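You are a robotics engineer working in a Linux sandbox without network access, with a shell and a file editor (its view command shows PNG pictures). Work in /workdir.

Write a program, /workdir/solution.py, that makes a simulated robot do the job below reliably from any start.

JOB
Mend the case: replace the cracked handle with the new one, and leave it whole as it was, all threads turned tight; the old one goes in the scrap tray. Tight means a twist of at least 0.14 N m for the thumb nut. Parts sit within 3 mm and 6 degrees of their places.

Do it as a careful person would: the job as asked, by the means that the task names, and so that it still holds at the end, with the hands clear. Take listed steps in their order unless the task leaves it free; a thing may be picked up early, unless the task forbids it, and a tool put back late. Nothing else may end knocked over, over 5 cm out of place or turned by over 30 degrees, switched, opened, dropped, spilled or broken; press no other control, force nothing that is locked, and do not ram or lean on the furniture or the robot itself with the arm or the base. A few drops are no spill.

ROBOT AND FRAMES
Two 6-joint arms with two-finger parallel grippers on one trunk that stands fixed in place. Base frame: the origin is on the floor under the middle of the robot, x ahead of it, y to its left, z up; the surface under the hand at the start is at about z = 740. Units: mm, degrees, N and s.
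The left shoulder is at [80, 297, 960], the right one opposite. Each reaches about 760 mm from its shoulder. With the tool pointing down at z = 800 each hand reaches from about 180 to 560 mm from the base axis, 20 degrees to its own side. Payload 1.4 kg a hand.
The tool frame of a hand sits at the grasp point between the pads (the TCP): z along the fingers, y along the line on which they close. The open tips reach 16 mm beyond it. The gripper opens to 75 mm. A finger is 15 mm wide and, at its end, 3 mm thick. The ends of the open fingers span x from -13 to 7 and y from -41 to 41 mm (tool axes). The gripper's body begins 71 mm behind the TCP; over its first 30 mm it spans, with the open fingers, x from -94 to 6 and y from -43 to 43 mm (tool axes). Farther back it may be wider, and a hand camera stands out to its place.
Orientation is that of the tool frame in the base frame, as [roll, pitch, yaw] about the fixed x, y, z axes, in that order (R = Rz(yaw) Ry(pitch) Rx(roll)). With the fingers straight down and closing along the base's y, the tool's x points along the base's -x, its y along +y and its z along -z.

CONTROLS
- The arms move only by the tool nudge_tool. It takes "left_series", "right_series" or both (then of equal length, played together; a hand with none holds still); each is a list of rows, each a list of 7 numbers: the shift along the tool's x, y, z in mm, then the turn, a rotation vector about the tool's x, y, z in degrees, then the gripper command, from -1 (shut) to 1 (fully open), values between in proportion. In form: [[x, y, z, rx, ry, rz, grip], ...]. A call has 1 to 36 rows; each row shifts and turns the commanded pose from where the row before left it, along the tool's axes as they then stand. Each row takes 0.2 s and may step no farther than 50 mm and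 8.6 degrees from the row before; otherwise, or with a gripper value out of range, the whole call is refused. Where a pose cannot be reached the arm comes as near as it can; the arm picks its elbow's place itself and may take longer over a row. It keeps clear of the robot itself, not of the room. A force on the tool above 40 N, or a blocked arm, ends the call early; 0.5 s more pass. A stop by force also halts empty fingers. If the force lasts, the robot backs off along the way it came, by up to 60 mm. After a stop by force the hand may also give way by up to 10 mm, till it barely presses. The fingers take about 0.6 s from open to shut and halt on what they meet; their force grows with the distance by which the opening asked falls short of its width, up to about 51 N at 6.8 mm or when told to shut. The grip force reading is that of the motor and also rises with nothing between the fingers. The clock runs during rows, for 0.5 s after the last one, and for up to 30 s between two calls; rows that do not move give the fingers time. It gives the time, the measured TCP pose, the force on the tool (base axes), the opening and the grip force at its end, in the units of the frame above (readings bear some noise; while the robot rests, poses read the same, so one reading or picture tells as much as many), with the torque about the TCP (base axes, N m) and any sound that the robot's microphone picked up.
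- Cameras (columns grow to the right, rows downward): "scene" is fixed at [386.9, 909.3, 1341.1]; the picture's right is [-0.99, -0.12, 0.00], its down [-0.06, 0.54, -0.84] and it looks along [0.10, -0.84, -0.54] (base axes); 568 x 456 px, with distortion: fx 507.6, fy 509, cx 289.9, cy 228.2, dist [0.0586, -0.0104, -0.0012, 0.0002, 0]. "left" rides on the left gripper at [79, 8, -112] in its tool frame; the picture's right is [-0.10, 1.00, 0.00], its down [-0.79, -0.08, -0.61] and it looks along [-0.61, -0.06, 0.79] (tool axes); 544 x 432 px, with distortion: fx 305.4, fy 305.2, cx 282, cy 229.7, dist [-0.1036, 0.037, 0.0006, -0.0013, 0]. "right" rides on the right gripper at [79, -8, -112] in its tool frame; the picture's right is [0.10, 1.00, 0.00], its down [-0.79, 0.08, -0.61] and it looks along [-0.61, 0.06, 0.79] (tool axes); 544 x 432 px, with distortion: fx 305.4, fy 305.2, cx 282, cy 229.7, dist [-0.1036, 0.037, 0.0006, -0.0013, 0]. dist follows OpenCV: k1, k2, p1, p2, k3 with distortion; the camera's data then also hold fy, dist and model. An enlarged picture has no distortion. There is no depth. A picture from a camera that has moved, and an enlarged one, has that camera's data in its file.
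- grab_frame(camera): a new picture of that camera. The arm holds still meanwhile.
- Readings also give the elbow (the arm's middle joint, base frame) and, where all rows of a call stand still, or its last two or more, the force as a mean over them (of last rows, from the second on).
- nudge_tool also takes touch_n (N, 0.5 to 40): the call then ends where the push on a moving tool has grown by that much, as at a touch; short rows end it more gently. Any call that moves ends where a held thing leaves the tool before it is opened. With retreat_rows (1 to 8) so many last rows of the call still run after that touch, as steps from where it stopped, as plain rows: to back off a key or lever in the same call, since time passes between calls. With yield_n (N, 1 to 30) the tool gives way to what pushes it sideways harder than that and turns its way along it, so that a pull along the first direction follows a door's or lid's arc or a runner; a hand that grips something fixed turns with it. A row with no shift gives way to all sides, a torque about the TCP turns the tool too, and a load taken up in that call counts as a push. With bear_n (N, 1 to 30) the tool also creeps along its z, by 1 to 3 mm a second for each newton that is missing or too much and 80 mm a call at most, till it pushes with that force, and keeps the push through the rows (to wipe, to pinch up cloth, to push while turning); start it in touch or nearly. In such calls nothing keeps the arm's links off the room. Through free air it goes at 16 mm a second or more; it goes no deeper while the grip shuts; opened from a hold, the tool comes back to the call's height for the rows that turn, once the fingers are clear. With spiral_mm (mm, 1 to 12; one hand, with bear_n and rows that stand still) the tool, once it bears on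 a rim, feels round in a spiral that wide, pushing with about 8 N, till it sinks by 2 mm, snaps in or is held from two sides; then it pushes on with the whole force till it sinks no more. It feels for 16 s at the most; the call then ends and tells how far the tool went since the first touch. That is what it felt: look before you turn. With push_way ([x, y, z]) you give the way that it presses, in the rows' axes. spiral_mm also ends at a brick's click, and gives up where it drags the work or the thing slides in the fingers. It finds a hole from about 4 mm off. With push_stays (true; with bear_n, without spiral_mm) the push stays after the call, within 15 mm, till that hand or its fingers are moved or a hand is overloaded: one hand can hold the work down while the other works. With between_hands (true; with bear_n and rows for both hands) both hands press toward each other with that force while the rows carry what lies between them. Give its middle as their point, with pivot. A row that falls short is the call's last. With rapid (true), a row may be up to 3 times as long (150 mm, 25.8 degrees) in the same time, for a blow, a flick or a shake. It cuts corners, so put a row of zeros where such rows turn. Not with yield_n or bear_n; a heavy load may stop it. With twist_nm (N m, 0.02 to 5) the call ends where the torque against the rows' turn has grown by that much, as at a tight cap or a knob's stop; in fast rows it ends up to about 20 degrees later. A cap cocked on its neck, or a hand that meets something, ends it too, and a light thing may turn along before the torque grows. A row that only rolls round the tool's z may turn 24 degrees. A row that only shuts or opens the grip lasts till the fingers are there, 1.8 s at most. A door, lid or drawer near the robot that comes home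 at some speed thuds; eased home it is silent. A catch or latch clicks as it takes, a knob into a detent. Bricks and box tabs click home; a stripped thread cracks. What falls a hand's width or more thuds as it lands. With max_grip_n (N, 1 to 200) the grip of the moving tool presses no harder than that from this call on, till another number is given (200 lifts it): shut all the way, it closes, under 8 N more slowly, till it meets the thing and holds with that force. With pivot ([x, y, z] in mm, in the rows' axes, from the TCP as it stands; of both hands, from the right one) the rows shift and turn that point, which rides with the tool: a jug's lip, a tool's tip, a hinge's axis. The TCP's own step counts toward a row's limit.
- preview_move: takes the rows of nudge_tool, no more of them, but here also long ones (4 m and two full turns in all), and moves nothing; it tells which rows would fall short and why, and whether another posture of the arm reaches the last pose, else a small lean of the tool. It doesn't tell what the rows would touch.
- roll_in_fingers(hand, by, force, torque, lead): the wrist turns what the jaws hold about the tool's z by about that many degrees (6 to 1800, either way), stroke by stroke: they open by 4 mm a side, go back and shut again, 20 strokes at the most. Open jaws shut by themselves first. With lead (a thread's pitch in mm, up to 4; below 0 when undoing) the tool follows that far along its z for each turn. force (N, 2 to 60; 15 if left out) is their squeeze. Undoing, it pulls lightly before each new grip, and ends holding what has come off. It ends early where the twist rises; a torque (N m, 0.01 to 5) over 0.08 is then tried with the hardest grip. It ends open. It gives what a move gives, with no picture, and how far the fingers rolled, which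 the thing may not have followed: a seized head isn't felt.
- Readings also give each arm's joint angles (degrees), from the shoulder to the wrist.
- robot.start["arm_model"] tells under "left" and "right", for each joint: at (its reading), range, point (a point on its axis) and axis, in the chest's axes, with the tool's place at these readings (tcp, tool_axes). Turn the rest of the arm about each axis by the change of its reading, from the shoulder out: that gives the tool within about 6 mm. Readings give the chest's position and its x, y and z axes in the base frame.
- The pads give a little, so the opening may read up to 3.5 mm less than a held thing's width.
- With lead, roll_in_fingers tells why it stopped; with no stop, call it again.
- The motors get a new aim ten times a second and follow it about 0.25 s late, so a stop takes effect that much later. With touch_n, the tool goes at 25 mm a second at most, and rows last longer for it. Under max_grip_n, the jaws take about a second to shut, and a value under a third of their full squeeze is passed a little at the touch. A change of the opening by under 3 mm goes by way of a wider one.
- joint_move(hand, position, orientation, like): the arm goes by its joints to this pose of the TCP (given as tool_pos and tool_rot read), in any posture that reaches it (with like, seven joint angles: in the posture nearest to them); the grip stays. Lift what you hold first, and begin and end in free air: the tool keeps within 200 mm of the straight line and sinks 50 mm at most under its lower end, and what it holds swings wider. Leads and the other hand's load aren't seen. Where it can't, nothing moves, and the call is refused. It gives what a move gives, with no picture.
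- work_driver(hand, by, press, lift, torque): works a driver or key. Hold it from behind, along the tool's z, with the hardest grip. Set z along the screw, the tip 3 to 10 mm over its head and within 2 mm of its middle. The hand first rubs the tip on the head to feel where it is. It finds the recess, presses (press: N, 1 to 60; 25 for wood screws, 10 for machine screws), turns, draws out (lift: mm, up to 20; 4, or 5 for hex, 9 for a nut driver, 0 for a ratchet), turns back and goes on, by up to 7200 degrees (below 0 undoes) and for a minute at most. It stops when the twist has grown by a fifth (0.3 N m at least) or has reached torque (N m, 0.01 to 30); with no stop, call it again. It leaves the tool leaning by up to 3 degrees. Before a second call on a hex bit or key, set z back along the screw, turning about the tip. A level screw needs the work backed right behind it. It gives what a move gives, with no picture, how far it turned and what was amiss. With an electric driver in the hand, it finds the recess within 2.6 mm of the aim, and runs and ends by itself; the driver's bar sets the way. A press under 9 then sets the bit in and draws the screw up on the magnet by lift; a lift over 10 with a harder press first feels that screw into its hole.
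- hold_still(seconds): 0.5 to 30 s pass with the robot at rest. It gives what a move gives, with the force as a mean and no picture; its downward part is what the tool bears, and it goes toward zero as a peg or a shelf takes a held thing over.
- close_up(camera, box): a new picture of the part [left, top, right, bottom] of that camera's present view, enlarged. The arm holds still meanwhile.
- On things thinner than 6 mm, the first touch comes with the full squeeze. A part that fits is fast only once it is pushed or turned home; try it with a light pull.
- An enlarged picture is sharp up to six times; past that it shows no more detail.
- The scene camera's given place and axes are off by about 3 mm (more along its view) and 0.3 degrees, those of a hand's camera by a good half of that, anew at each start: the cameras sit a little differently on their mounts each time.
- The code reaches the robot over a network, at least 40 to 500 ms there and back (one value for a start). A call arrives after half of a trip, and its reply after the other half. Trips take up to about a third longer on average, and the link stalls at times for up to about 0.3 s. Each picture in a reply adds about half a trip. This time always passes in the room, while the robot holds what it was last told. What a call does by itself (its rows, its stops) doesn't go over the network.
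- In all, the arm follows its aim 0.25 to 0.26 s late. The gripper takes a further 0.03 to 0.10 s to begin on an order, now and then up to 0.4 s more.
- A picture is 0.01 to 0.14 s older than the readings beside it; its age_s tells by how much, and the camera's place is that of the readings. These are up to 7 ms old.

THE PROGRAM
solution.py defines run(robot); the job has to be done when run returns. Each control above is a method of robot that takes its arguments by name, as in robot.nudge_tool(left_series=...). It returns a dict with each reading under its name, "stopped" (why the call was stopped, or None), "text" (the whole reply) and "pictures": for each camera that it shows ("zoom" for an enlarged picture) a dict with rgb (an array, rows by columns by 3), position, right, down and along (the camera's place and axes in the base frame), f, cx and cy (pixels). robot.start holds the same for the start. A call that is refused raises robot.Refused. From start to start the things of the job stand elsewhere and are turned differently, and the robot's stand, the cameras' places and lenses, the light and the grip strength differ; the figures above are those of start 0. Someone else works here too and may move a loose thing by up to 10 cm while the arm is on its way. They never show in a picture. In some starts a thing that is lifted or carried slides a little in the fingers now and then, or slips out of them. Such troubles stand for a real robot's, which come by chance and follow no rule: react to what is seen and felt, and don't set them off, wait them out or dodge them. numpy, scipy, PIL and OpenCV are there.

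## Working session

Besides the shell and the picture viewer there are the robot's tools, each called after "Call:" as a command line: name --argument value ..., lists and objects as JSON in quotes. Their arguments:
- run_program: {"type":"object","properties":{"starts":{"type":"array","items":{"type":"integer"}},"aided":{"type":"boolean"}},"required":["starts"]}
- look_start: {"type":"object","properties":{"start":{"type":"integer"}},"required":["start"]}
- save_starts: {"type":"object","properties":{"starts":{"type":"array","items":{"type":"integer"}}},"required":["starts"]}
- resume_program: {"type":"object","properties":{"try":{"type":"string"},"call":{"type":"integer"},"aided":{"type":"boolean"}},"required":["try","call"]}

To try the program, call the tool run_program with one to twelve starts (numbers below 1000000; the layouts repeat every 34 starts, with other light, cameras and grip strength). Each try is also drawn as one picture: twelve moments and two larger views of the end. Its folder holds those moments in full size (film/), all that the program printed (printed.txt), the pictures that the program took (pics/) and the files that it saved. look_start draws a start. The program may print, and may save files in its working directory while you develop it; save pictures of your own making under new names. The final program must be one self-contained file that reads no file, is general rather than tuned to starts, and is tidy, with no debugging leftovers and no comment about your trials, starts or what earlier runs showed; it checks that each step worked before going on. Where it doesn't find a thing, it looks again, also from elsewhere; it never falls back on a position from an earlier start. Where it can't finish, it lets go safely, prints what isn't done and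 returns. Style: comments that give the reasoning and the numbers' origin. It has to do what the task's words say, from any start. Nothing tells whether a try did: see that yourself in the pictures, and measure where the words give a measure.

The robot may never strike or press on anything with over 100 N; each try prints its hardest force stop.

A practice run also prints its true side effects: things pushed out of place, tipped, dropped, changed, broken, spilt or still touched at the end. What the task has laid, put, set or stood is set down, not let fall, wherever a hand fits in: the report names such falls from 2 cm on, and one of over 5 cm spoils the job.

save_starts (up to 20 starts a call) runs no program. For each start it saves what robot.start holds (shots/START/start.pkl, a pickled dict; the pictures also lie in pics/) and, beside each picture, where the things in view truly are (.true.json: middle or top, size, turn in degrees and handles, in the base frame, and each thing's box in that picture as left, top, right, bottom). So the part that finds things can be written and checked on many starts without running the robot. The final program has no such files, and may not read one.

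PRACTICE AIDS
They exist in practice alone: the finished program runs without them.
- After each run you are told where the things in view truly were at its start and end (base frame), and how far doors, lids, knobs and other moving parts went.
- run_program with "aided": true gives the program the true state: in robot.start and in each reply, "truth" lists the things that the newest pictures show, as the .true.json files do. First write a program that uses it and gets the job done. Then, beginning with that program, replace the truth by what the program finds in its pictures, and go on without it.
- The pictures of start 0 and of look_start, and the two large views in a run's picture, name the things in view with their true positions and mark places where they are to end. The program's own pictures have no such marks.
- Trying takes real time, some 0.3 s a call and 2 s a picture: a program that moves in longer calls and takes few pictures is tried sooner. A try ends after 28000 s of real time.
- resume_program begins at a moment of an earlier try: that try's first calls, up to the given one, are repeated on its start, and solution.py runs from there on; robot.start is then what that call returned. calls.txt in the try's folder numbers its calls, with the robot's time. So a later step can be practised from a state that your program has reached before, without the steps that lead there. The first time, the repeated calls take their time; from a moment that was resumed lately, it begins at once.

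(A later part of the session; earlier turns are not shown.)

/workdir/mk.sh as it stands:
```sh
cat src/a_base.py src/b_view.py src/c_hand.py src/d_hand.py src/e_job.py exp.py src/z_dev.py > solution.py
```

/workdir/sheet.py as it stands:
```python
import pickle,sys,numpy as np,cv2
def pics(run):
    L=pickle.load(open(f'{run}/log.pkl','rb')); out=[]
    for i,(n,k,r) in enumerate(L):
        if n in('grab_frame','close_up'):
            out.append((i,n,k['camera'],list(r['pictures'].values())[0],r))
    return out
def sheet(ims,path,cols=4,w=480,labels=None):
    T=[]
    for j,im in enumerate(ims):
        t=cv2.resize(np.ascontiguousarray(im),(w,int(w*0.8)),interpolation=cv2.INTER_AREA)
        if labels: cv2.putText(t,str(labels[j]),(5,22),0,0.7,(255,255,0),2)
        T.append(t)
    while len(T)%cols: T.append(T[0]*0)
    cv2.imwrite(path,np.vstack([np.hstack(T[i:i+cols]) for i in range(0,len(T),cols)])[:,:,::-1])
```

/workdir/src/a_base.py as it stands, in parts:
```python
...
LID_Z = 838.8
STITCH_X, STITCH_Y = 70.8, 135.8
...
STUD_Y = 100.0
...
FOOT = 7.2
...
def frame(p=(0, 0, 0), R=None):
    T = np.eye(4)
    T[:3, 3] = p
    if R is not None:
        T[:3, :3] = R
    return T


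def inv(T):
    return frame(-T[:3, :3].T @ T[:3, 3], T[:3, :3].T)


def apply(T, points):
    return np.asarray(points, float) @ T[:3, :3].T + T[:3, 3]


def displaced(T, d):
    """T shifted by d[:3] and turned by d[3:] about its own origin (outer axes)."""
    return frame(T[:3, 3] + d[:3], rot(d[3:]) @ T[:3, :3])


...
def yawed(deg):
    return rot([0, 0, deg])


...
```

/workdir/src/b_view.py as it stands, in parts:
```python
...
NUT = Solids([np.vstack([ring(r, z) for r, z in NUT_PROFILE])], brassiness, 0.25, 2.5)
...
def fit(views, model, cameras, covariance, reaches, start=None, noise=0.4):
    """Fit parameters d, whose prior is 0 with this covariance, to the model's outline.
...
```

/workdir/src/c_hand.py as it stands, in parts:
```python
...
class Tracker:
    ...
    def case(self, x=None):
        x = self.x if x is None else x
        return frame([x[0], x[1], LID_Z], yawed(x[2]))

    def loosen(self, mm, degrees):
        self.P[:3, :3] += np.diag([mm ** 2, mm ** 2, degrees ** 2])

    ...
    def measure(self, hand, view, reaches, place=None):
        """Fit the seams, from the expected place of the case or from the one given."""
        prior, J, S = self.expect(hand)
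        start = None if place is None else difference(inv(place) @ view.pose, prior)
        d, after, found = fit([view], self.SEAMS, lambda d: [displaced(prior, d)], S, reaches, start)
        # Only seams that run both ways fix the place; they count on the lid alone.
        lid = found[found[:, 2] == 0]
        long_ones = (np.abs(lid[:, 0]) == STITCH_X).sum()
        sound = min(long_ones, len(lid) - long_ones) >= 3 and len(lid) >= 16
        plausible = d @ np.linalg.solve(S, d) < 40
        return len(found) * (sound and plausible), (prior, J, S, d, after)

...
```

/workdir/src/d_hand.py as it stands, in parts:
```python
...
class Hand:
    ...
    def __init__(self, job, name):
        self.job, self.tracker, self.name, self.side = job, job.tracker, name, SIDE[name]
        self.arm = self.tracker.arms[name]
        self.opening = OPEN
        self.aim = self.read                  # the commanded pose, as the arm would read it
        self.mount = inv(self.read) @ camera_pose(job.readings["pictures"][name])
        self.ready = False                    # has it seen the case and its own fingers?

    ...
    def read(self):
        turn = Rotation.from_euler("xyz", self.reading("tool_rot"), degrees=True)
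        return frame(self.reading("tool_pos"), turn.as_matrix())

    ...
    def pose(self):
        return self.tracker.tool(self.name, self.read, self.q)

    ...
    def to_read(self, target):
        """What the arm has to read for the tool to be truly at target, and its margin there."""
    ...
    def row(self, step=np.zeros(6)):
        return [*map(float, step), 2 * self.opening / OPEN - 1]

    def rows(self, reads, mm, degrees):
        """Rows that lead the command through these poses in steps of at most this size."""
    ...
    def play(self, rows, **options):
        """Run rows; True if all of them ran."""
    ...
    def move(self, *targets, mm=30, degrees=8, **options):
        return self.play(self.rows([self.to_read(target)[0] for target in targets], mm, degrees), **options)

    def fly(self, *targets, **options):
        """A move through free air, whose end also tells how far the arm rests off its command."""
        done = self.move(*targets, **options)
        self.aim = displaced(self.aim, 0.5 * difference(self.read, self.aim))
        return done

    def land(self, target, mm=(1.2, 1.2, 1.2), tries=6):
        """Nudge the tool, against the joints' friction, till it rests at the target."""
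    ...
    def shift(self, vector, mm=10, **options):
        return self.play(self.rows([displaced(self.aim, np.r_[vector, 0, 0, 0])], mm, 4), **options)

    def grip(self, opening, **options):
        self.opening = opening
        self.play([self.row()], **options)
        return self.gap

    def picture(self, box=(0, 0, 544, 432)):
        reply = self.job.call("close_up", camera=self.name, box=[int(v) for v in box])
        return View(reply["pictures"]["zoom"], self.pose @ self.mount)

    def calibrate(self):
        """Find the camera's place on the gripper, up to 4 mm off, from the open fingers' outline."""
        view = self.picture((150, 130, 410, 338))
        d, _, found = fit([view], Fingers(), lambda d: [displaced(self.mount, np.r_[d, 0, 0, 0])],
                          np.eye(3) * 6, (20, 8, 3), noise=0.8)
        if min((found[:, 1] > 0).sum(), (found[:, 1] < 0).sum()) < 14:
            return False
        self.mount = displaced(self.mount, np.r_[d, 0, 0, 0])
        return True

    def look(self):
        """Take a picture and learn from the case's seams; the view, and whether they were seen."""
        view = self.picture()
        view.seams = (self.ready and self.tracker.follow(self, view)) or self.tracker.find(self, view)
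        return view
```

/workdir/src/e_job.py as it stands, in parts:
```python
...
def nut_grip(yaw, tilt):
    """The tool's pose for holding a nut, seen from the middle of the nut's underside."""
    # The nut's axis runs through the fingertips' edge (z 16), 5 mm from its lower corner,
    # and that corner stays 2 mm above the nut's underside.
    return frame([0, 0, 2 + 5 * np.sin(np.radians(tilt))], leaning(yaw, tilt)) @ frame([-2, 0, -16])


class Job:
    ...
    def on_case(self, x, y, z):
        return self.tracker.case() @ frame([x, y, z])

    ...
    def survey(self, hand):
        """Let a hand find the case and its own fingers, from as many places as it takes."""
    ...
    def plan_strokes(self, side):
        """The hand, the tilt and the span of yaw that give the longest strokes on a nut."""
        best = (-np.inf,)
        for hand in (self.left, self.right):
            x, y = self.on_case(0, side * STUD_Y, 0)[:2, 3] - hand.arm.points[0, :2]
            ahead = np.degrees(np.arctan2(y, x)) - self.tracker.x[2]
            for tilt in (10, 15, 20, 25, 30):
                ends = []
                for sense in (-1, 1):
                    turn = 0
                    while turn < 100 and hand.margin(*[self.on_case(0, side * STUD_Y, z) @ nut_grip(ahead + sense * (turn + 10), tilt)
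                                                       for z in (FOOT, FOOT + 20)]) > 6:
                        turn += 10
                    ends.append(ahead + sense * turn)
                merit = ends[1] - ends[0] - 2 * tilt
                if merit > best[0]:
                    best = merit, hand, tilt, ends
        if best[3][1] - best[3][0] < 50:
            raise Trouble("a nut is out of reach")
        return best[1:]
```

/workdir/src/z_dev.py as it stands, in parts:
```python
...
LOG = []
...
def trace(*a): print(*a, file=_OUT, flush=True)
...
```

View /workdir/v/a.png

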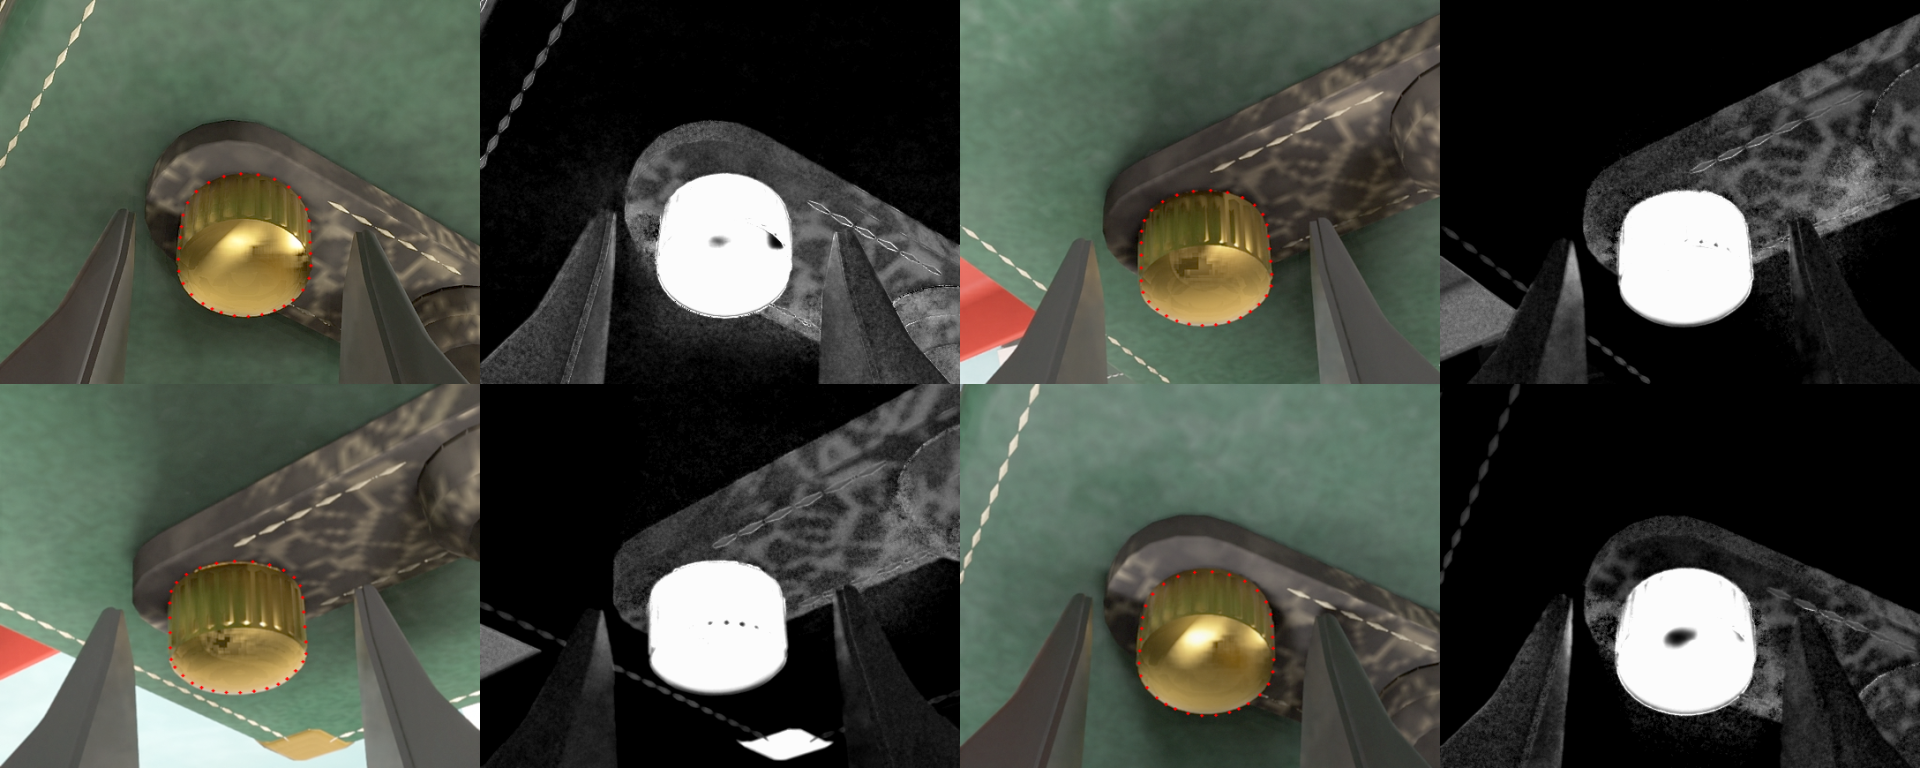

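```bash
cd /workdir && python - <<'E'
s=open('src/c_hand.py').read()
s=s.replace('''        # Only seams that run both ways fix the place; they count on the lid alone.
        lid = found[found[:, 2] == 0]
        long_ones = (np.abs(lid[:, 0]) == STITCH_X).sum()
        sound = min(long_ones, len(lid) - long_ones) >= 3 and len(lid) >= 16
        plausible = d @ np.linalg.solve(S, d) < 40
''','''        # Only lid seams that run both ways fix a new place; one seam can confirm an old one.
        lid = found[found[:, 2] == 0]
        long_ones = (np.abs(lid[:, 0]) == STITCH_X).sum()
        sound = len(lid) >= 10 and (place is None or min(long_ones, len(lid) - long_ones) >= 3)
        plausible = d @ np.linalg.solve(S, d) < 40
''')
open('src/c_hand.py','w').write(s)
s=open('src/d_hand.py').read()
s=s.replace('''    def calibrate(self):''','''    def zoom(self, centre, radius):
        """An enlarged picture of a ball in the room."""
        x, y, z = apply(inv(self.pose @ self.mount), centre)
        lens = self.lens
        half = np.clip(lens["f"] * radius / z, 46, 215)       # pictures stay sharp up to six times
        u = np.clip(lens["cx"] + lens["f"] * x / z, 1.25 * half, 544 - 1.25 * half)
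        v = np.clip(lens["cy"] + lens["f"] * y / z, half, 432 - half)
        return self.picture((u - 1.25 * half, v - half, u + 1.25 * half, v + half))

    def calibrate(self):''')
s=s.replace('''        self.ready = False ''','''        self.lens = {key: job.readings["pictures"][name][key] for key in ("f", "cx", "cy")}
        self.ready = False ''')
open('src/d_hand.py','w').write(s)
s=open('src/e_job.py').read()
s=s.replace("merit = ends[1] - ends[0] - 2 * tilt","merit = ends[1] - ends[0] - 2 * tilt + 25 * (hand.side == side)")
s+='''
    def see_nut(self, hand, place, spread):
        """Fit an upright nut near `place`; spread is its covariance.  Its frame, or None."""
        view = hand.zoom(apply(place, [0, 0, 7]), 22)
        d, _, found = fit([view], NUT, lambda d: [inv(displaced(place, np.r_[d, 0, 0, 0])) @ view.pose],
                          spread, (24, 10, 4), noise=1.5)
        trace("   nut", d, len(found))
        return displaced(place, np.r_[d, 0, 0, 0]) if len(found) >= 10 else None
'''
open('src/e_job.py','w').write(s)
E
cat > exp.py <<'E'

def tr(j,names=('nut','case')): return [(t['name'][:2],t['centre'],t['yaw'],t['tilt']) for t in j.readings.get('truth',[]) if any(n in t['name'] for n in names) and 'centre' in t]
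def run(robot):
    j=Job(robot); L,R=j.left,j.right; T=j.tracker
    j.survey(L)
    side=-1
    h,tilt,(lo,hi)=j.plan_strokes(side); trace('plan',h.name,tilt,lo,hi)
    if h is R: j.survey(R)
    speed={415:17,465:13,515:13}[int(round((T.x[0]-15)/50))*50+15]; trace('speed',speed)
    fast=dict(degrees=speed+.5,rapid=True)
    nut=lambda z,yaw,x=0,y=0: j.on_case(x,side*STUD_Y+y,FOOT+z)@nut_grip(yaw,tilt)
    def where(yaw): return (inv(j.on_case(0,side*STUD_Y,FOOT))@h.pose@inv(nut_grip(yaw,tilt)))[:3,3]
    def arc(a,b,z0,z1):
        n=int(np.ceil(abs(b-a)/speed)); return [nut(z0+(z1-z0)*k/n,a+(b-a)*k/n) for k in range(1,n+1)]
    mid=(lo+hi)/2; h.opening=34
    h.fly(nut(50,mid)); h.look()
    h.fly(nut(25,lo)); h.look()
    h.fly(nut(1,lo),mm=8)
    turned=0
    while turned<9*360:
        rise=min(turned/360,6); top=min((turned+hi-lo)/360,6)
        T.loosen(.3,.1); s=h.look().seams; w=where(lo)
        h.land(nut(rise+.5,lo),mm=(3,3,2))
        h.opening=0
        h.play([h.row()]+h.rows([h.to_read(P)[0] for P in arc(lo,hi,rise+.5,top+.5)],30,speed+.5),rapid=True)
        turned+=hi-lo
        s2=h.look().seams
        trace('>>',turned,s,s2,w,where(hi),h.gap,tr(j))
        if turned>5.6*360:
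            z=h.pose[2,3]; h.shift([0,0,12],mm=6.5); trace('>> pull',h.pose[2,3]-z)
            if h.pose[2,3]-z>6: break
            h.shift([0,0,-12])
        h.opening=34
        h.play([h.row()]+h.rows([h.to_read(P)[0] for P in arc(hi,lo,top+2,top+2)],30,speed+.5),rapid=True)
    h.move(*arc(hi,mid,18,18)); h.look()
    N=j.see_nut(h,h.pose@inv(nut_grip(mid,tilt)),np.diag([4,4,4])); held=inv(h.pose)@N; trace('>> held',held[:3,3],tr(j))
    P=j.on_case(-42,side*STUD_Y,0)
    def put(x,y,z): return displaced(h.pose,np.r_[j.on_case(x,side*STUD_Y+y,z)[:3,3]-(h.pose@held)[:3,3],0,0,0])
    h.fly(put(-42,0,22)); h.look(); h.fly(put(-42,0,5),mm=8); h.move(put(-42,0,-4),mm=4); h.look(); trace('>> down',(inv(T.case())@h.pose@held)[:3,3],tr(j))
    P=frame(np.r_[(h.pose@held)[:2,3],LID_Z])
    h.shift([0,0,3]); h.grip(34); h.shift([0,0,30]); h.look(); N=j.see_nut(h,P,np.diag([9,9,.01])); trace('>> parked',N[:3,3],tr(j))
    G=lambda z: frame(N[:3,3]+[0,0,z],T.case()[:3,:3])@nut_grip(mid,tilt)
    h.fly(G(0.5),mm=8); h.look(); N=j.see_nut(h,N,np.diag([9,9,.01])); h.land(G(0.5),mm=(1.5,1.5,1.2)); h.grip(0,max_grip_n=32)
    h.look(); N=j.see_nut(h,N,np.diag([9,9,.01])); held=inv(h.pose)@N; trace('>> held',held[:3,3],h.gap,tr(j))
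    h.shift([0,0,24]); mark(j,'holding')
    def heldat(): return (inv(j.on_case(0,side*STUD_Y,0))@h.pose@held)[:3,3]
    def at(x,y,z,yaw): return j.on_case(x,side*STUD_Y+y,z)@frame(R=yawed(yaw-mid))@frame(R=(inv(T.case())@N)[:3,:3])@inv(held)
    for off in (4,3,2,1,0):
        h.fly(at(off,0,22,hi)); h.look(); h.land(at(off,0,18,hi),mm=(.8,.8,2)); h.look()
        j.see_nut(h,h.pose@held,np.diag([.01,.01,4])); a=heldat()
        h.shift([0,0,-12],mm=4); h.look(); b=heldat(); t1=tr(j); j.see_nut(h,h.pose@held,np.diag([.01,.01,4]))
        z=h.pose[2,3]; h.shift([0,0,18],mm=6.5); p0=h.pose[2,3]-z; h.shift([0,0,-18],mm=4); h.look(); b2=heldat()
        h.move(*[at(off,0,7,y) for y in np.linspace(hi,lo,int((hi-lo)/8)+2)[1:]],twist_nm=0.15); h.look(); c=heldat(); t2=tr(j)
        z=h.pose[2,3]; h.shift([0,0,18],mm=6.5); p=h.pose[2,3]-z
        trace('>> seat',off,a,b,t1,'pull',p0,b2,c,t2,'pull',p)
        if p<6:
            h.move(*[at(0,0,22,y) for y in np.linspace(lo,hi,int((hi-lo)/8)+2)[1:]]); h.look(); trace('>> back',heldat(),tr(j))
            if heldat()[2]<17: break
E
cat >> src/z_dev.py <<'E'
def _plain(o): return {k: v for k, v in vars(o).items() if isinstance(v, (np.ndarray, dict, list, tuple, float, int, str, bool, type(None))) and k not in ('arms', 'readings', 'part')}
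def mark(j, name):
    trace('== mark', name, 'call', len(LOG) - 1 + globals().get('BASE', 0))
    pickle.dump([_plain(o) for o in (j, j.tracker, j.left, j.right)], open(f'state_{name}.pkl', 'wb'))
def restore(j, run, name):
    for o, d in zip((j, j.tracker, j.left, j.right), pickle.load(open(f'/workdir/runs/{run}/state_{name}.pkl', 'rb'))): vars(o).update(d)
E
sh mk.sh
```

```text
(no output)
```

Call:
run_program --starts '[2,0,14,8]' --aided true

```text
start 2: the program ran to its end; ended at 234 s after 167 calls; force stops 0; side effects: case nut1 is still touched; picture: runs/011_start2/film.png
truly, at the start (base frame, mm): handle middle [432.0, 291.0, 765.0], turned 4.0 degrees; thumb nut middle [415.0, 100.0, 853.0], turned -90.0 degrees; thumb nut middle [415.0, -100.0, 853.0], turned -90.0 degrees; cracked handle middle [415.0, 0.0, 865.0], turned -90.0 degrees; scrap tray top [365.0, -245.0, 744.0], turned -90.0 degrees; scrap tray middle [365.0, -245.0, 755.0], turned -90.0 degrees; case middle [413.0, 0.0, 796.0], turned -90.0 degrees; leather ring middle [305.0, -440.0, 746.0], turned -90.0 degrees; leather ring middle [385.0, -440.0, 746.0], turned -90.0 degrees; steel washer middle [465.0, -432.0, 744.0], turned -90.0 degrees; leaflet middle [676.0, -93.0, 873.0], turned -104.0 degrees; rubber end cap middle [290.0, -525.0, 759.0], turned -90.0 degrees; leather ring middle [370.0, -515.0, 746.0], turned -90.0 degrees; plug stand middle [290.0, -525.0, 748.0], turned -90.0 degrees
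truly, at the end (base frame, mm): handle middle [432.0, 291.0, 765.0], turned 4.0 degrees; thumb nut middle [416.0, 99.0, 853.0], turned -89.0 degrees; thumb nut middle [417.0, -101.0, 862.0], turned -48.0 degrees; cracked handle middle [416.0, -1.0, 865.0], turned -90.0 degrees; scrap tray top [365.0, -245.0, 744.0], turned -90.0 degrees; case middle [415.0, -1.0, 796.0], turned -90.0 degrees; scrap tray middle [365.0, -245.0, 755.0], turned -90.0 degrees; leaflet middle [676.0, -93.0, 873.0], turned -104.0 degrees; leather ring middle [385.0, -440.0, 746.0], turned -90.0 degrees; leather ring middle [305.0, -440.0, 746.0], turned -90.0 degrees; maul head middle [460.0, -515.0, 770.0], turned -90.0 degrees; leather ring middle [370.0, -515.0, 746.0], turned -90.0 degrees

start 0: the program ran to its end; ended at 235 s after 188 calls; force stops 0; side effects: case nut1 is still touched; picture: runs/011_start0/film.png
truly, at the start (base frame, mm): handle middle [548.0, 412.0, 765.0], turned 152.0 degrees; thumb nut middle [515.0, 250.0, 853.0], turned -90.0 degrees; thumb nut middle [515.0, 50.0, 853.0], turned -90.0 degrees; cracked handle middle [515.0, 150.0, 865.0], turned -90.0 degrees; scrap tray top [465.0, -95.0, 744.0], turned -90.0 degrees; case middle [513.0, 150.0, 796.0], turned -90.0 degrees; scrap tray middle [465.0, -95.0, 755.0], turned -90.0 degrees; leather ring middle [405.0, -290.0, 746.0], turned -90.0 degrees; leather ring middle [485.0, -290.0, 746.0], turned -90.0 degrees; rubber end cap middle [390.0, -375.0, 759.0], turned -90.0 degrees; plug stand middle [390.0, -375.0, 748.0], turned -90.0 degrees
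truly, at the end (base frame, mm): handle middle [548.0, 412.0, 765.0], turned 152.0 degrees; thumb nut middle [515.0, 249.0, 853.0], turned -90.0 degrees; thumb nut middle [515.0, 49.0, 862.0], turned 18.0 degrees; cracked handle middle [515.0, 149.0, 865.0], turned -90.0 degrees; scrap tray top [465.0, -95.0, 744.0], turned -90.0 degrees; case middle [514.0, 149.0, 796.0], turned -90.0 degrees; scrap tray middle [465.0, -95.0, 755.0], turned -90.0 degrees; leaflet middle [768.0, 74.0, 873.0], turned -101.0 degrees; rubber end cap middle [390.0, -375.0, 759.0], turned -90.0 degrees; leather ring middle [405.0, -290.0, 746.0], turned -90.0 degrees; plug stand middle [390.0, -375.0, 748.0], turned -90.0 degrees; leather ring middle [470.0, -365.0, 746.0], turned -90.0 degrees; leather ring middle [485.0, -290.0, 746.0], turned -90.0 degrees; steel washer middle [565.0, -282.0, 744.0], turned -90.0 degrees; maul core middle [515.0, -510.0, 850.0], turned -90.0 degrees; maul head middle [560.0, -365.0, 770.0], turned -90.0 degrees

start 14: the program crashed; ended at 266 s after 199 calls; force stops 0; side effects: none; picture: runs/011_start14/film.png
truly, at the start (base frame, mm): handle middle [517.0, 345.0, 765.0], turned 139.0 degrees; thumb nut middle [515.0, 200.0, 853.0], turned -90.0 degrees; thumb nut middle [515.0, 0.0, 853.0], turned -90.0 degrees; cracked handle middle [515.0, 100.0, 865.0], turned -90.0 degrees; scrap tray top [465.0, -145.0, 744.0], turned -90.0 degrees; scrap tray middle [465.0, -145.0, 755.0], turned -90.0 degrees; case middle [513.0, 100.0, 796.0], turned -90.0 degrees; leather ring middle [405.0, -340.0, 746.0], turned -90.0 degrees; leather ring middle [485.0, -340.0, 746.0], turned -90.0 degrees
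truly, at the end (base frame, mm): handle middle [517.0, 345.0, 765.0], turned 139.0 degrees; thumb nut middle [523.0, 204.0, 853.0], turned -85.0 degrees; thumb nut middle [539.0, 5.0, 859.0], turned -64.0 degrees; cracked handle middle [531.0, 105.0, 865.0], turned -85.0 degrees; scrap tray top [465.0, -145.0, 744.0], turned -90.0 degrees; case middle [530.0, 104.0, 796.0], turned -85.0 degrees; scrap tray middle [465.0, -145.0, 755.0], turned -90.0 degrees; leaflet middle [779.0, 161.0, 873.0], turned -85.0 degrees; steel washer middle [565.0, -332.0, 744.0], turned -90.0 degrees; leather ring middle [485.0, -340.0, 746.0], turned -90.0 degrees; maul head middle [560.0, -415.0, 770.0], turned -90.0 degrees
Traceback (most recent call last):
  File "solution.py", line 741, in run
    try: _run(Spy(robot))
         ~~~~^^^^^^^^^^^^
  File "solution.py", line 689, in run
    N=j.see_nut(h,h.pose@inv(nut_grip(mid,tilt)),np.diag([4,4,4])); held=inv(h.pose)@N; trace('>> held',held[:3,3],tr(j))
                                                                         ~~~~~~~~~~~^~
ValueError: matmul: Input operand 1 does not have enough dimensions (has 0, gufunc core with signature (n?,k),(k,m?)->(n?,m?) requires 1)

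start 8: the program crashed; ended at 146 s after 71 calls; force stops 0; side effects: none; picture: runs/011_start8/film.png
truly, at the start (base frame, mm): handle middle [452.0, 229.0, 765.0], turned -164.0 degrees; thumb nut middle [465.0, 50.0, 853.0], turned -90.0 degrees; thumb nut middle [465.0, -150.0, 853.0], turned -90.0 degrees; cracked handle middle [465.0, -50.0, 865.0], turned -90.0 degrees; scrap tray top [415.0, -295.0, 744.0], turned -90.0 degrees; case middle [464.0, -50.0, 796.0], turned -90.0 degrees; scrap tray middle [415.0, -295.0, 755.0], turned -90.0 degrees; leather ring middle [355.0, -490.0, 746.0], turned -90.0 degrees; leather ring middle [435.0, -490.0, 746.0], turned -90.0 degrees
truly, at the end (base frame, mm): handle middle [452.0, 229.0, 765.0], turned -164.0 degrees; thumb nut middle [465.0, 50.0, 853.0], turned -90.0 degrees; thumb nut middle [464.0, -150.0, 859.0], turned -81.0 degrees; cracked handle middle [465.0, -50.0, 865.0], turned -90.0 degrees; scrap tray top [415.0, -295.0, 744.0], turned -90.0 degrees; case middle [463.0, -50.0, 796.0], turned -90.0 degrees; scrap tray middle [415.0, -295.0, 755.0], turned -90.0 degrees; leaflet middle [737.0, -132.0, 873.0], turned -91.0 degrees; steel washer middle [515.0, -482.0, 744.0], turned -90.0 degrees; leather ring middle [435.0, -490.0, 746.0], turned -90.0 degrees; leather ring middle [355.0, -490.0, 746.0], turned -90.0 degrees; maul head middle [510.0, -565.0, 770.0], turned -90.0 degrees; leather ring middle [420.0, -565.0, 746.0], turned -90.0 degrees
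Traceback (most recent call last):
  File "solution.py", line 741, in run
    try: _run(Spy(robot))
         ~~~~^^^^^^^^^^^^
  File "solution.py", line 689, in run
    N=j.see_nut(h,h.pose@inv(nut_grip(mid,tilt)),np.diag([4,4,4])); held=inv(h.pose)@N; trace('>> held',held[:3,3],tr(j))
                                                                         ~~~~~~~~~~~^~
ValueError: matmul: Input operand 1 does not have enough dimensions (has 0, gufunc core with signature (n?,k),(k,m?)->(n?,m?) requires 1)
```

```bash
cd /workdir; for s in 2 0 14 8; do echo == $s; grep -E "^plan|^speed|^>>|nut " runs/011_start$s/trace.txt | sed "s/('th', //g; s/('ca', /C/; s/\.0,/,/g; s/\.0\]/]/g; s/  */ /g" | cut -c1-330 | awk 'NR<6 || !/^>> [0-9]/ || NR%4==0'; done
```

```text
== 2
plan right 10 -71.32344053828267 128.67655946171735
speed 17
>> 200.0 29 41 [-0.11 0.85 3.01] [ 0.44 -0.76 0.7 ] 18.5 [[415, 100, 853], -90, 0), [415, -100, 853], 110, 0), C[413, 0, 796], -90, 0)]
>> 400.0 28 41 [-0.64 1.41 -0.66] [ 0.93 -1.21 0.07] 18.6 [[415, 100, 853], -90, 0), [415, -100, 854], -50, 0), C[413, 0, 796], -90, 0)]
>> 600.0 29 41 [-0.78 1.43 -0.93] [-0.52 0.65 2.41] 18.4 [[415, 100, 853], -90, 0), [415, -100, 855], 149, 0), C[413, 0, 796], -90, 0)]
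>> 1200.0 29 41 [0.87 1.38 3.06] [ 0.37 -0.48 3.5 ] 18.7 [[415, 100, 853], -90, 0), [415, -100, 856], 27, 0), C[413, 0, 796], -90, 0)]
>> 2000.0 28 41 [0.55 0.78 5.6 ] [ 0.25 -0.33 6.17] 18.8 [[415, 100, 853], -90, 0), [415, -100, 858], 106, 0), C[413, 0, 796], -90, 0)]
>> pull 6.220892283241142
 nut [-0.58 -0.26 0.61] 23
>> held [ 3.03 0.04 18.12] [[415, 100, 853], -90, 0), [412, -99, 871], -153, 0), C[413, 0, 796], -90, 0)]
>> down [-40.22 -99.29 2.3 ] [[415, 100, 853], -90, 0), [375, -99, 847], -153, 1), C[413, 0, 796], -90, 0)]
 nut [1.06 1.03 0. ] 12
>> parked [ 370.39 -103.03 838.8 ] [[415, 100, 853], -90, 0), [375, -99, 847], -154, 0), C[413, 0, 796], -90, 0)]
 nut [-0.09 0.04 0.01] 13
 nut [-0.15 0.53 0. ] 19
>> held [ 2.34 0.53 18.33] 18.9 [[415, 100, 853], -90, 0), [375, -99, 847], -154, 0), C[413, 0, 796], -90, 0)]
 nut [0.01 0.01 0.18] 16
 nut [-0. 0.01 0.2 ] 16
>> seat 4 [ 4. 0.08 18.75] [ 4.54 0.2 12.35] [[415, 100, 853], -90, 0), [420, -100, 859], -54, 0), C[413, 0, 796], -90, 0)] pull 7.537514299514214 [ 5.28 -0.55 12.29] [ 0.84 -0.61 11.41] [[415, 100, 853], -90, 0), [416, -100, 859], 107, 0), ('ca', [414, 0, 796], -90, 0)] pull 0.6878253717508187
>> back [ 0.56 -1.6 19.16] [[415, 100, 853], -90, 0), [417, -102, 866], -54, 1), C[414, 0, 796], -90, 0)]
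 nut [0. 0. 0.08] 16
 nut [-0. -0.01 0.07] 17
>> seat 3 [ 2.19 -0.18 17.27] [ 2.12 -0.19 12.26] [[415, 100, 853], -90, 0), [419, -101, 859], -54, 1), C[414, 0, 796], -90, 0)] pull 8.906232089887453 [ 2.25 0. 12.26] [ 0.94 -0.66 11.34] [[415, 99, 853], -90, 0), [416, -101, 859], 106, 0), ('ca', [414, -1, 796], -90, 0)] pull 0.9894845667204208
>> back [ 1.05 -0.81 21.02] [[415, 99, 853], -90, 0), [418, -102, 868], -55, 1), C[414, -1, 796], -90, 0)]
 nut [-0. 0. -0.05] 15
 nut [ 0. 0.01 -0.05] 16
>> seat 2 [ 1.79 -0.13 18.47] [ 2.76 0.57 12.54] [[415, 99, 853], -90, 0), [420, -100, 860], -54, 1), C[414, -1, 796], -90, 0)] pull 7.231202295191679 [ 2.41 0.45 12.46] [ 1.89 -1.63 10.45] [[415, 99, 853], -89, 0), [417, -101, 858], 106, 0), ('ca', [415, -1, 796], -90, 0)] pull 1.6010663405905916
>> back [ 0.16 0.98 21.38] [[415, 99, 853], -89, 0), [418, -100, 868], -55, 1), C[415, -1, 796], -90, 0)]
 nut [-0.01 0. -0.24] 15
 nut [0.03 0.03 0.55] 17
>> seat 1 [ 0.65 -0.39 18.57] [-0.31 -0.13 12. ] [[415, 99, 853], -89, 0), [417, -101, 859], -51, 0), C[415, -1, 796], -89, 0)] pull 6.12374794379366 [-0.2 -0.32 12.11] [ 1.48 -0.53 10.6 ] [[416, 99, 853], -89, 0), [417, -101, 858], 111, 0), ('ca', [415, -1, 796], -89, 0)] pull 1.8200828380311123
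>> back [ 0.52 0.72 17.22] [[416, 99, 853], -89, 0), [418, -100, 864], -50, 1), C[415, -1, 796], -89, 0)]
 nut [-0. 0.01 0.5 ] 13
 nut [0.03 0.02 0.38] 18
>> seat 0 [ 0.72 0.79 19.11] [-0.26 -0.23 12.33] [[416, 99, 853], -89, 0), [418, -101, 859], -49, 0), C[415, -1, 796], -89, 0)] pull 12.779900072376108 [-0.41 -0.6 13.84] [ 1.68 -0.94 10.67] [[416, 99, 853], -89, 0), [418, -101, 858], 113, 0), ('ca', [415, -1, 796], -89, 0)] pull 1.4765209274387416
>> back [ 0.35 0.25 15.76] [[416, 99, 853], -89, 0), [418, -101, 862], -48, 1), C[415, -1, 796], -90, 0)]
== 0
plan left 20 -86.85586973239313 33.14413026760686
speed 13
>> 120.0 25 33 [-1.73 1.78 -4.94] [0.15 0.19 2.82] 18.7 [[515, 250, 853], -90, 0), [515, 50, 853], 29, 0), C[513, 150, 796], -90, 0)]
>> 240.0 26 34 [ 1.45 -1.12 5.71] [-0.57 -0.24 1.3 ] 18.9 [[515, 250, 853], -90, 0), [515, 50, 854], 149, 0), C[513, 150, 796], -90, 0)]
>> 360.0 28 32 [ 1.57 -1.98 5.85] [-0.23 -0.02 -2.23] 19.0 [[515, 250, 853], -90, 0), [515, 50, 854], -92, 0), C[514, 150, 796], -90, 0)]
>> 720.0 27 33 [ 1.64 -0.98 4.44] [-0.05 0.14 -1.94] 18.6 [[515, 250, 853], -90, 0), [515, 50, 855], -92, 0), C[514, 150, 796], -90, 0)]
>> 1200.0 28 34 [ 2.62 -3.27 6.7 ] [0.08 0.21 2.82] 18.9 [[515, 250, 853], -90, 0), [515, 50, 856], 26, 0), C[514, 150, 796], -90, 0)]
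>> 1680.0 26 34 [ 2.53 -1.04 5.68] [0.77 0.62 5.56] 18.6 [[515, 250, 853], -90, 0), [515, 50, 858], 144, 0), C[514, 150, 796], -90, 0)]
>> pull 0.4772932203450182
>> pull 0.7777811760353188
>> pull 10.105605730639695
 nut [-1.43 0.96 0.18] 16
>> held [ 4.83 0.19 18.76] [[515, 250, 853], -90, 0), [513, 49, 862], -41, 1), C[513, 150, 796], -90, 0)]
>> down [ -40.26 -100.7 1.03] [[515, 250, 853], -90, 0), [475, 48, 847], -42, 1), C[513, 150, 796], -90, 0)]
 nut [ 1.56 -0.65 0.01] 17
>> parked [475.05 44.15 838.81] [[515, 250, 853], -90, 0), [475, 48, 847], -42, 0), C[513, 150, 796], -90, 0)]
 nut [-0.41 0.05 0. ] 18
 nut [-0.59 -0.48 0.01] 21
>> held [ 4.57 0.11 19.15] 18.7 [[515, 250, 853], -90, 0), [474, 48, 847], -42, 0), C[513, 150, 796], -90, 0)]
 nut [ 0.01 -0.04 -0.05] 17
 nut [ 0.02 -0.06 -0. ] 17
>> seat 4 [ 3.98 0.48 16.61] [ 4.52 0.01 12.15] [[515, 250, 853], -90, 0), [519, 47, 859], 18, 0), C[513, 150, 796], -90, 0)] pull 14.214180313320412 [ 3.44 -1.33 12.08] [ 4.19 -1.47 12.45] [[515, 250, 853], -90, 0), [519, 49, 860], -102, 1), ('ca', [513, 150, 796], -90, 0)] pull 11.774591728178734
 nut [ 0.01 -0.04 -0.17] 14
 nut [ 0.01 -0.02 -0.42] 11
>> seat 3 [ 2.95 -0.47 18.57] [ 0.92 0.95 11.54] [[515, 249, 853], -90, 0), [515, 49, 859], 16, 0), C[514, 149, 796], -90, 0)] pull 3.288720004185393 [ 1.07 0.79 11.67] [ 0.32 -1.12 11.38] [[515, 249, 853], -90, 0), [515, 49, 859], -103, 0), ('ca', [514, 149, 796], -90, 0)] pull 0.8433936368479635
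>> back [-0.03 1.5 21.83] [[515, 249, 853], -90, 0), [514, 50, 869], 17, 1), C[514, 149, 796], -90, 0)]
 nut [-0.01 -0.01 -0.34] 12
 nut [ 0.02 -0.04 -0.87] 11
>> seat 2 [ 3.1 0.23 17.05] [ 1.36 1.17 11.56] [[515, 249, 853], -90, 0), [515, 49, 859], 17, 0), C[514, 149, 796], -90, 0)] pull 5.271121931995367 [ 1.31 1.2 11.66] [ 0.38 -1.58 11.32] [[515, 249, 853], -90, 0), [515, 49, 859], -102, 0), ('ca', [514, 149, 796], -90, 0)] pull 0.8583800322004436
>> back [ 1.19 0.9 15.03] [[515, 249, 853], -90, 0), [515, 49, 862], 18, 0), C[514, 149, 796], -90, 0)]
== 14
plan right 30 -16.771517321601294 83.2284826783987
speed 13
>> 100.0 0 0 [ 0.56 -0.13 15.23] [ 9.88 13.94 9.79] 0.2 [[515, 200, 853], -90, 0), [515, 0, 853], -90, 0), C[514, 100, 796], -90, 0)]
>> 200.0 0 0 [-5.71 -1.59 2.67] [ 2.03 -1.9 6.48] 18.3 [[515, 201, 853], -90, 0), [516, 1, 853], 8, 0), C[514, 101, 796], -90, 0)]
>> 300.0 0 0 [ 0.78 -2.08 2.72] [ 7.52 3.07 12.02] 18.6 [[515, 201, 853], -90, 0), [516, 1, 853], 98, 0), C[514, 101, 796], -90, 0)]
>> 600.0 41 0 [-15.72 13.97 -3.87] [12.33 9.46 22.55] 17.9 [[523, 205, 853], -85, 0), [539, 5, 854], -99, 0), C[529, 105, 796], -85, 0)]
>> 1000.0 24 0 [-0.18 -0.82 -1.15] [13.19 7.64 21.31] 18.5 [[523, 205, 853], -85, 0), [539, 5, 855], -63, 0), C[530, 105, 796], -85, 0)]
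>> 1400.0 24 0 [-0.18 0.11 -1.3 ] [12.53 8.05 21.28] 18.4 [[523, 205, 853], -85, 0), [539, 5, 856], -28, 0), C[530, 105, 796], -85, 0)]
>> 1800.0 26 0 [ 0.99 0.17 -1.05] [14.44 6.43 20.32] 18.7 [[523, 205, 853], -85, 0), [539, 5, 857], 5, 0), C[530, 105, 796], -85, 0)]
>> pull -15.103557933429101
>> pull -11.826903140794684
>> pull -0.27259265351028716
>> pull -11.603068608247781
>> pull -11.542005461275835
>> pull 12.375142489068935
 nut [0.09 0.92 0.99] 1
== 8
plan right 10 -78.48163783646774 121.51836216353226
speed 13
>> 200.0 29 49 [-0.58 1.02 3.21] [-0.06 -0.16 2.31] 18.5 [[465, 50, 853], -90, 0), [465, -150, 853], 109, 0), C[464, -50, 796], -90, 0)]
>> 400.0 27 49 [ 0.32 1.82 -1.82] [-0.24 0.33 -0.01] 18.7 [[465, 50, 853], -90, 0), [465, -150, 854], -51, 0), C[464, -50, 796], -90, 0)]
>> 600.0 26 49 [-0.12 1.26 -1.21] [-0.19 0.25 3.43] 18.7 [[465, 50, 853], -90, 0), [465, -150, 855], 149, 0), C[464, -50, 796], -90, 0)]
>> 1200.0 28 48 [-1.31 0.62 2.16] [ 0.17 -0.32 2.84] 18.9 [[465, 50, 853], -90, 0), [465, -150, 856], 28, 0), C[463, -50, 796], -90, 0)]
>> 2000.0 28 49 [1.84 1.17 6.68] [ 0.25 -0.52 7.05] 18.4 [[465, 50, 853], -90, 0), [465, -150, 858], 105, 0), C[464, -50, 796], -90, 0)]
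>> pull 5.8166953213270745
>> pull 7.9033286543646
 nut [ 0.12 -0.3 0.01] 1
```

```bash
cd /workdir; head -32 runs/011_start14/trace.txt | grep -v pic | cut -c1-330; echo; tail -22 runs/011_start8/trace.txt | grep -v pic| cut -c1-300; python - <<'E'
from sheet import *
P=pics('runs/011_start14'); Q=pics('runs/011_start8')
sheet([p[3]['rgb'] for p in P[4:12]+Q[-4:]],'v/a.png',cols=6,w=330,labels=[p[0] for p in P[4:12]+Q[-4:]])
E
```

```text
#1 nudge_ r  t 1.8 [259.1, -300.9, 1000.5] [-179.9, -0.3, 179.9] F [4.8, 0.7, 1.8] M -0.07 gap 75.0 0.1  
#2 nudge_ l  t 3.5 [334.1, 69.5, 1050.6] [-179.8, 20.0, -179.8] F [-3.9, 3.9, -4.7] M -0.1 gap 74.9 0.0  
plan right 30 -16.771517321601294 83.2284826783987
#5 nudge_ l  t 7.1 [262.4, 297.1, 1000.7] [-179.4, -0.1, -179.5] F [2.2, -0.8, 0.7] M 0.03 gap 74.9 0.0  
#6 nudge_ r  t 8.9 [335.9, -69.5, 1050.4] [179.5, 20.4, 179.8] F [1.2, -0.3, -1.1] M 0.08 gap 75.0 0.0  
speed 13
#9 nudge_ r  t 12.8 [519.6, 21.6, 924.7] [179.9, 33.1, -142.9] F [-9.5, -5.8, -2.6] M -0.06 gap 34.7 0.1  
#11 nudge_ r  t 15.0 [512.0, 27.8, 898.3] [177.3, 31.7, 165.3] F [1.5, -0.1, -0.1] M 0.05 gap 34.7 0.1  
#13 nudge_ r  t 17.3 [513.4, 29.0, 889.6] [176.7, 32.2, 164.9] F [2.8, 2.9, 5.7] M -0.03 gap 34.5 0.4  
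#15 nudge_ r  t 19.4 [513.7, 28.4, 889.1] [176.7, 32.9, 164.7] F [2.4, 2.9, 7.9] M 0.02 gap 34.5 1.2  
#16 nudge_ r  t 20.2 [513.0, 29.6, 887.7] [176.9, 32.7, 165.0] F [-0.7, -0.1, 8.0] M -0.04 gap 34.8 0.5  
#17 nudge_ r  t 21.1 [514.0, 28.2, 886.3] [177.0, 32.6, 164.8] F [-8.9, -7.9, 9.5] M -0.04 gap 34.8 1.1  
#18 nudge_ r  t 22.0 [514.0, 28.6, 885.9] [177.3, 32.9, 164.9] F [-7.1, -5.6, 11.4] M -0.04 gap 34.8 1.3  
#19 nudge_ r  t 22.8 [513.9, 29.4, 885.3] [177.4, 32.8, 165.0] F [-6.2, -3.0, 14.1] M 0.0 gap 34.9 1.2  
#20 nudge_ r  t 23.6 [514.1, 29.6, 884.7] [177.1, 32.8, 164.9] F [-6.9, -3.5, 16.5] M -0.06 gap 34.9 2.2  
#21 nudge_ r {'rapid': True} t 26.8 [528.1, 32.9, 884.5] [-173.3, 34.9, -89.3] F [4.4, 2.4, 1.0] M 0.05 gap 0.2 39.1  
>> 100.0 0 0 [ 0.56 -0.13 15.23] [ 9.88 13.94  9.79] 0.2 [('th', [515.0, 200.0, 853.0], -90.0, 0), ('th', [515.0, 0.0, 853.0], -90.0, 0), ('ca', [514.0, 100.0, 796.0], -90.0, 0)]
#23 nudge_ r {'rapid': True} t 30.6 [507.8, 27.6, 876.9] [177.8, 31.2, 165.9] F [-7.9, -7.1, 0.4] M 0.1 gap 33.6 0.1  
#25 nudge_ r  t 32.4 [509.9, 26.9, 876.8] [178.3, 31.3, 165.8] F [-9.5, -8.8, 1.2] M 0.05 gap 34.4 0.6  
#26 nudge_ r  t 33.3 [510.1, 27.2, 877.1] [178.2, 31.4, 165.6] F [0.1, 1.1, 5.0] M 0.05 gap 34.4 0.6  
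#27 nudge_ r  t 34.1 [511.3, 26.1, 876.7] [178.2, 31.4, 165.5] F [-6.6, -4.2, 4.7] M 0.02 gap 34.4 0.0  
#28 nudge_ r  t 35.0 [510.0, 27.1, 876.5] [178.3, 31.5, 165.6] F [-5.0, -5.4, 4.9] M 0.04 gap 34.4 0.2  
#29 nudge_ r  t 35.9 [510.6, 27.3, 877.3] [177.9, 31.8, 165.5] F [3.1, 4.4, 8.0] M 0.11 gap 34.0 0.3  

>> 2000.0 28 49 [1.84 1.17 6.68] [ 0.25 -0.52  7.05] 18.4 [('th', [465.0, 50.0, 853.0], -90.0, 0), ('th', [465.0, -150.0, 858.0], 105.0, 0), ('ca', [464.0, -50.0, 796.0], -90.0, 0)]
#57 nudge_ r {'rapid': True} t 120.3 [469.3, -142.6, 877.2] [175.4, 7.7, 97.5] F [3.2, 0.8, 0.7] M 0.09 gap 34.4 0.1  
#59 nudge_ r {'rapid': True} t 125.1 [463.6, -147.7, 877.1] [-176.4, 10.9, -61.9] F [3.7, 0.9, 2.2] M -0.06 gap 18.9 56.7  
>> 2200.0 27 49 [1.81 2.98 6.19] [ 0.99 -1.94  7.52] 18.9 [('th', [465.0, 50.0, 853.0], -90.0, 0), ('th', [465.0, -150.0, 859.0], -55.0, 1), ('ca', [464.0, -50.0, 796.0], -90.0, 0)]
#61 nudge_ r  t 126.7 [462.5, -149.6, 882.8] [-176.9, 11.0, -62.1] F [-1.6, -0.5, -1.9] M -0.02 gap 18.9 55.9  
>> pull 5.8166953213270745
#62 nudge_ r  t 127.9 [463.7, -148.5, 876.7] [-176.4, 10.9, -61.9] F [0.9, 0.4, 2.1] M -0.07 gap 18.9 55.8  
#63 nudge_ r {'rapid': True} t 132.5 [468.2, -143.0, 879.0] [175.8, 7.5, 97.4] F [-7.0, -2.0, -0.8] M 0.05 gap 33.6 0.0  
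#65 nudge_ r  t 133.9 [467.9, -144.5, 877.5] [175.8, 7.9, 97.2] F [7.1, 1.0, 1.0] M 0.03 gap 33.6 0.0  
#66 nudge_ r {'rapid': True} t 136.7 [481.6, -143.5, 878.7] [175.2, 16.4, 171.2] F [-1.5, -0.9, 0.2] M 0.03 gap 0.0 42.8 stopped in row 9 (right hand): the held thing left the tool; the commanded pose is now the measured one ['stopped in row 9 (right hand): the held thing left the tool; the commande
>> 2400.0 28 30 [1.12 2.97 9.13] [18.24 -0.28  7.95] 0.0 [('th', [465.0, 50.0, 853.0], -90.0, 0), ('th', [464.0, -150.0, 859.0], -81.0, 0), ('ca', [463.0, -50.0, 796.0], -90.0, 0)]
#68 nudge_ r  t 138.2 [477.6, -145.3, 886.2] [175.8, 15.3, 171.4] F [1.0, 0.3, -0.5] M 0.05 gap 0.0 42.8  
>> pull 7.9033286543646
#69 nudge_ r  t 144.8 [457.9, -142.5, 888.6] [177.5, 13.1, -162.6] F [-1.7, -0.4, 0.8] M 0.02 gap 0.0 43.1  
   nut [ 0.12 -0.3   0.01] 1
```

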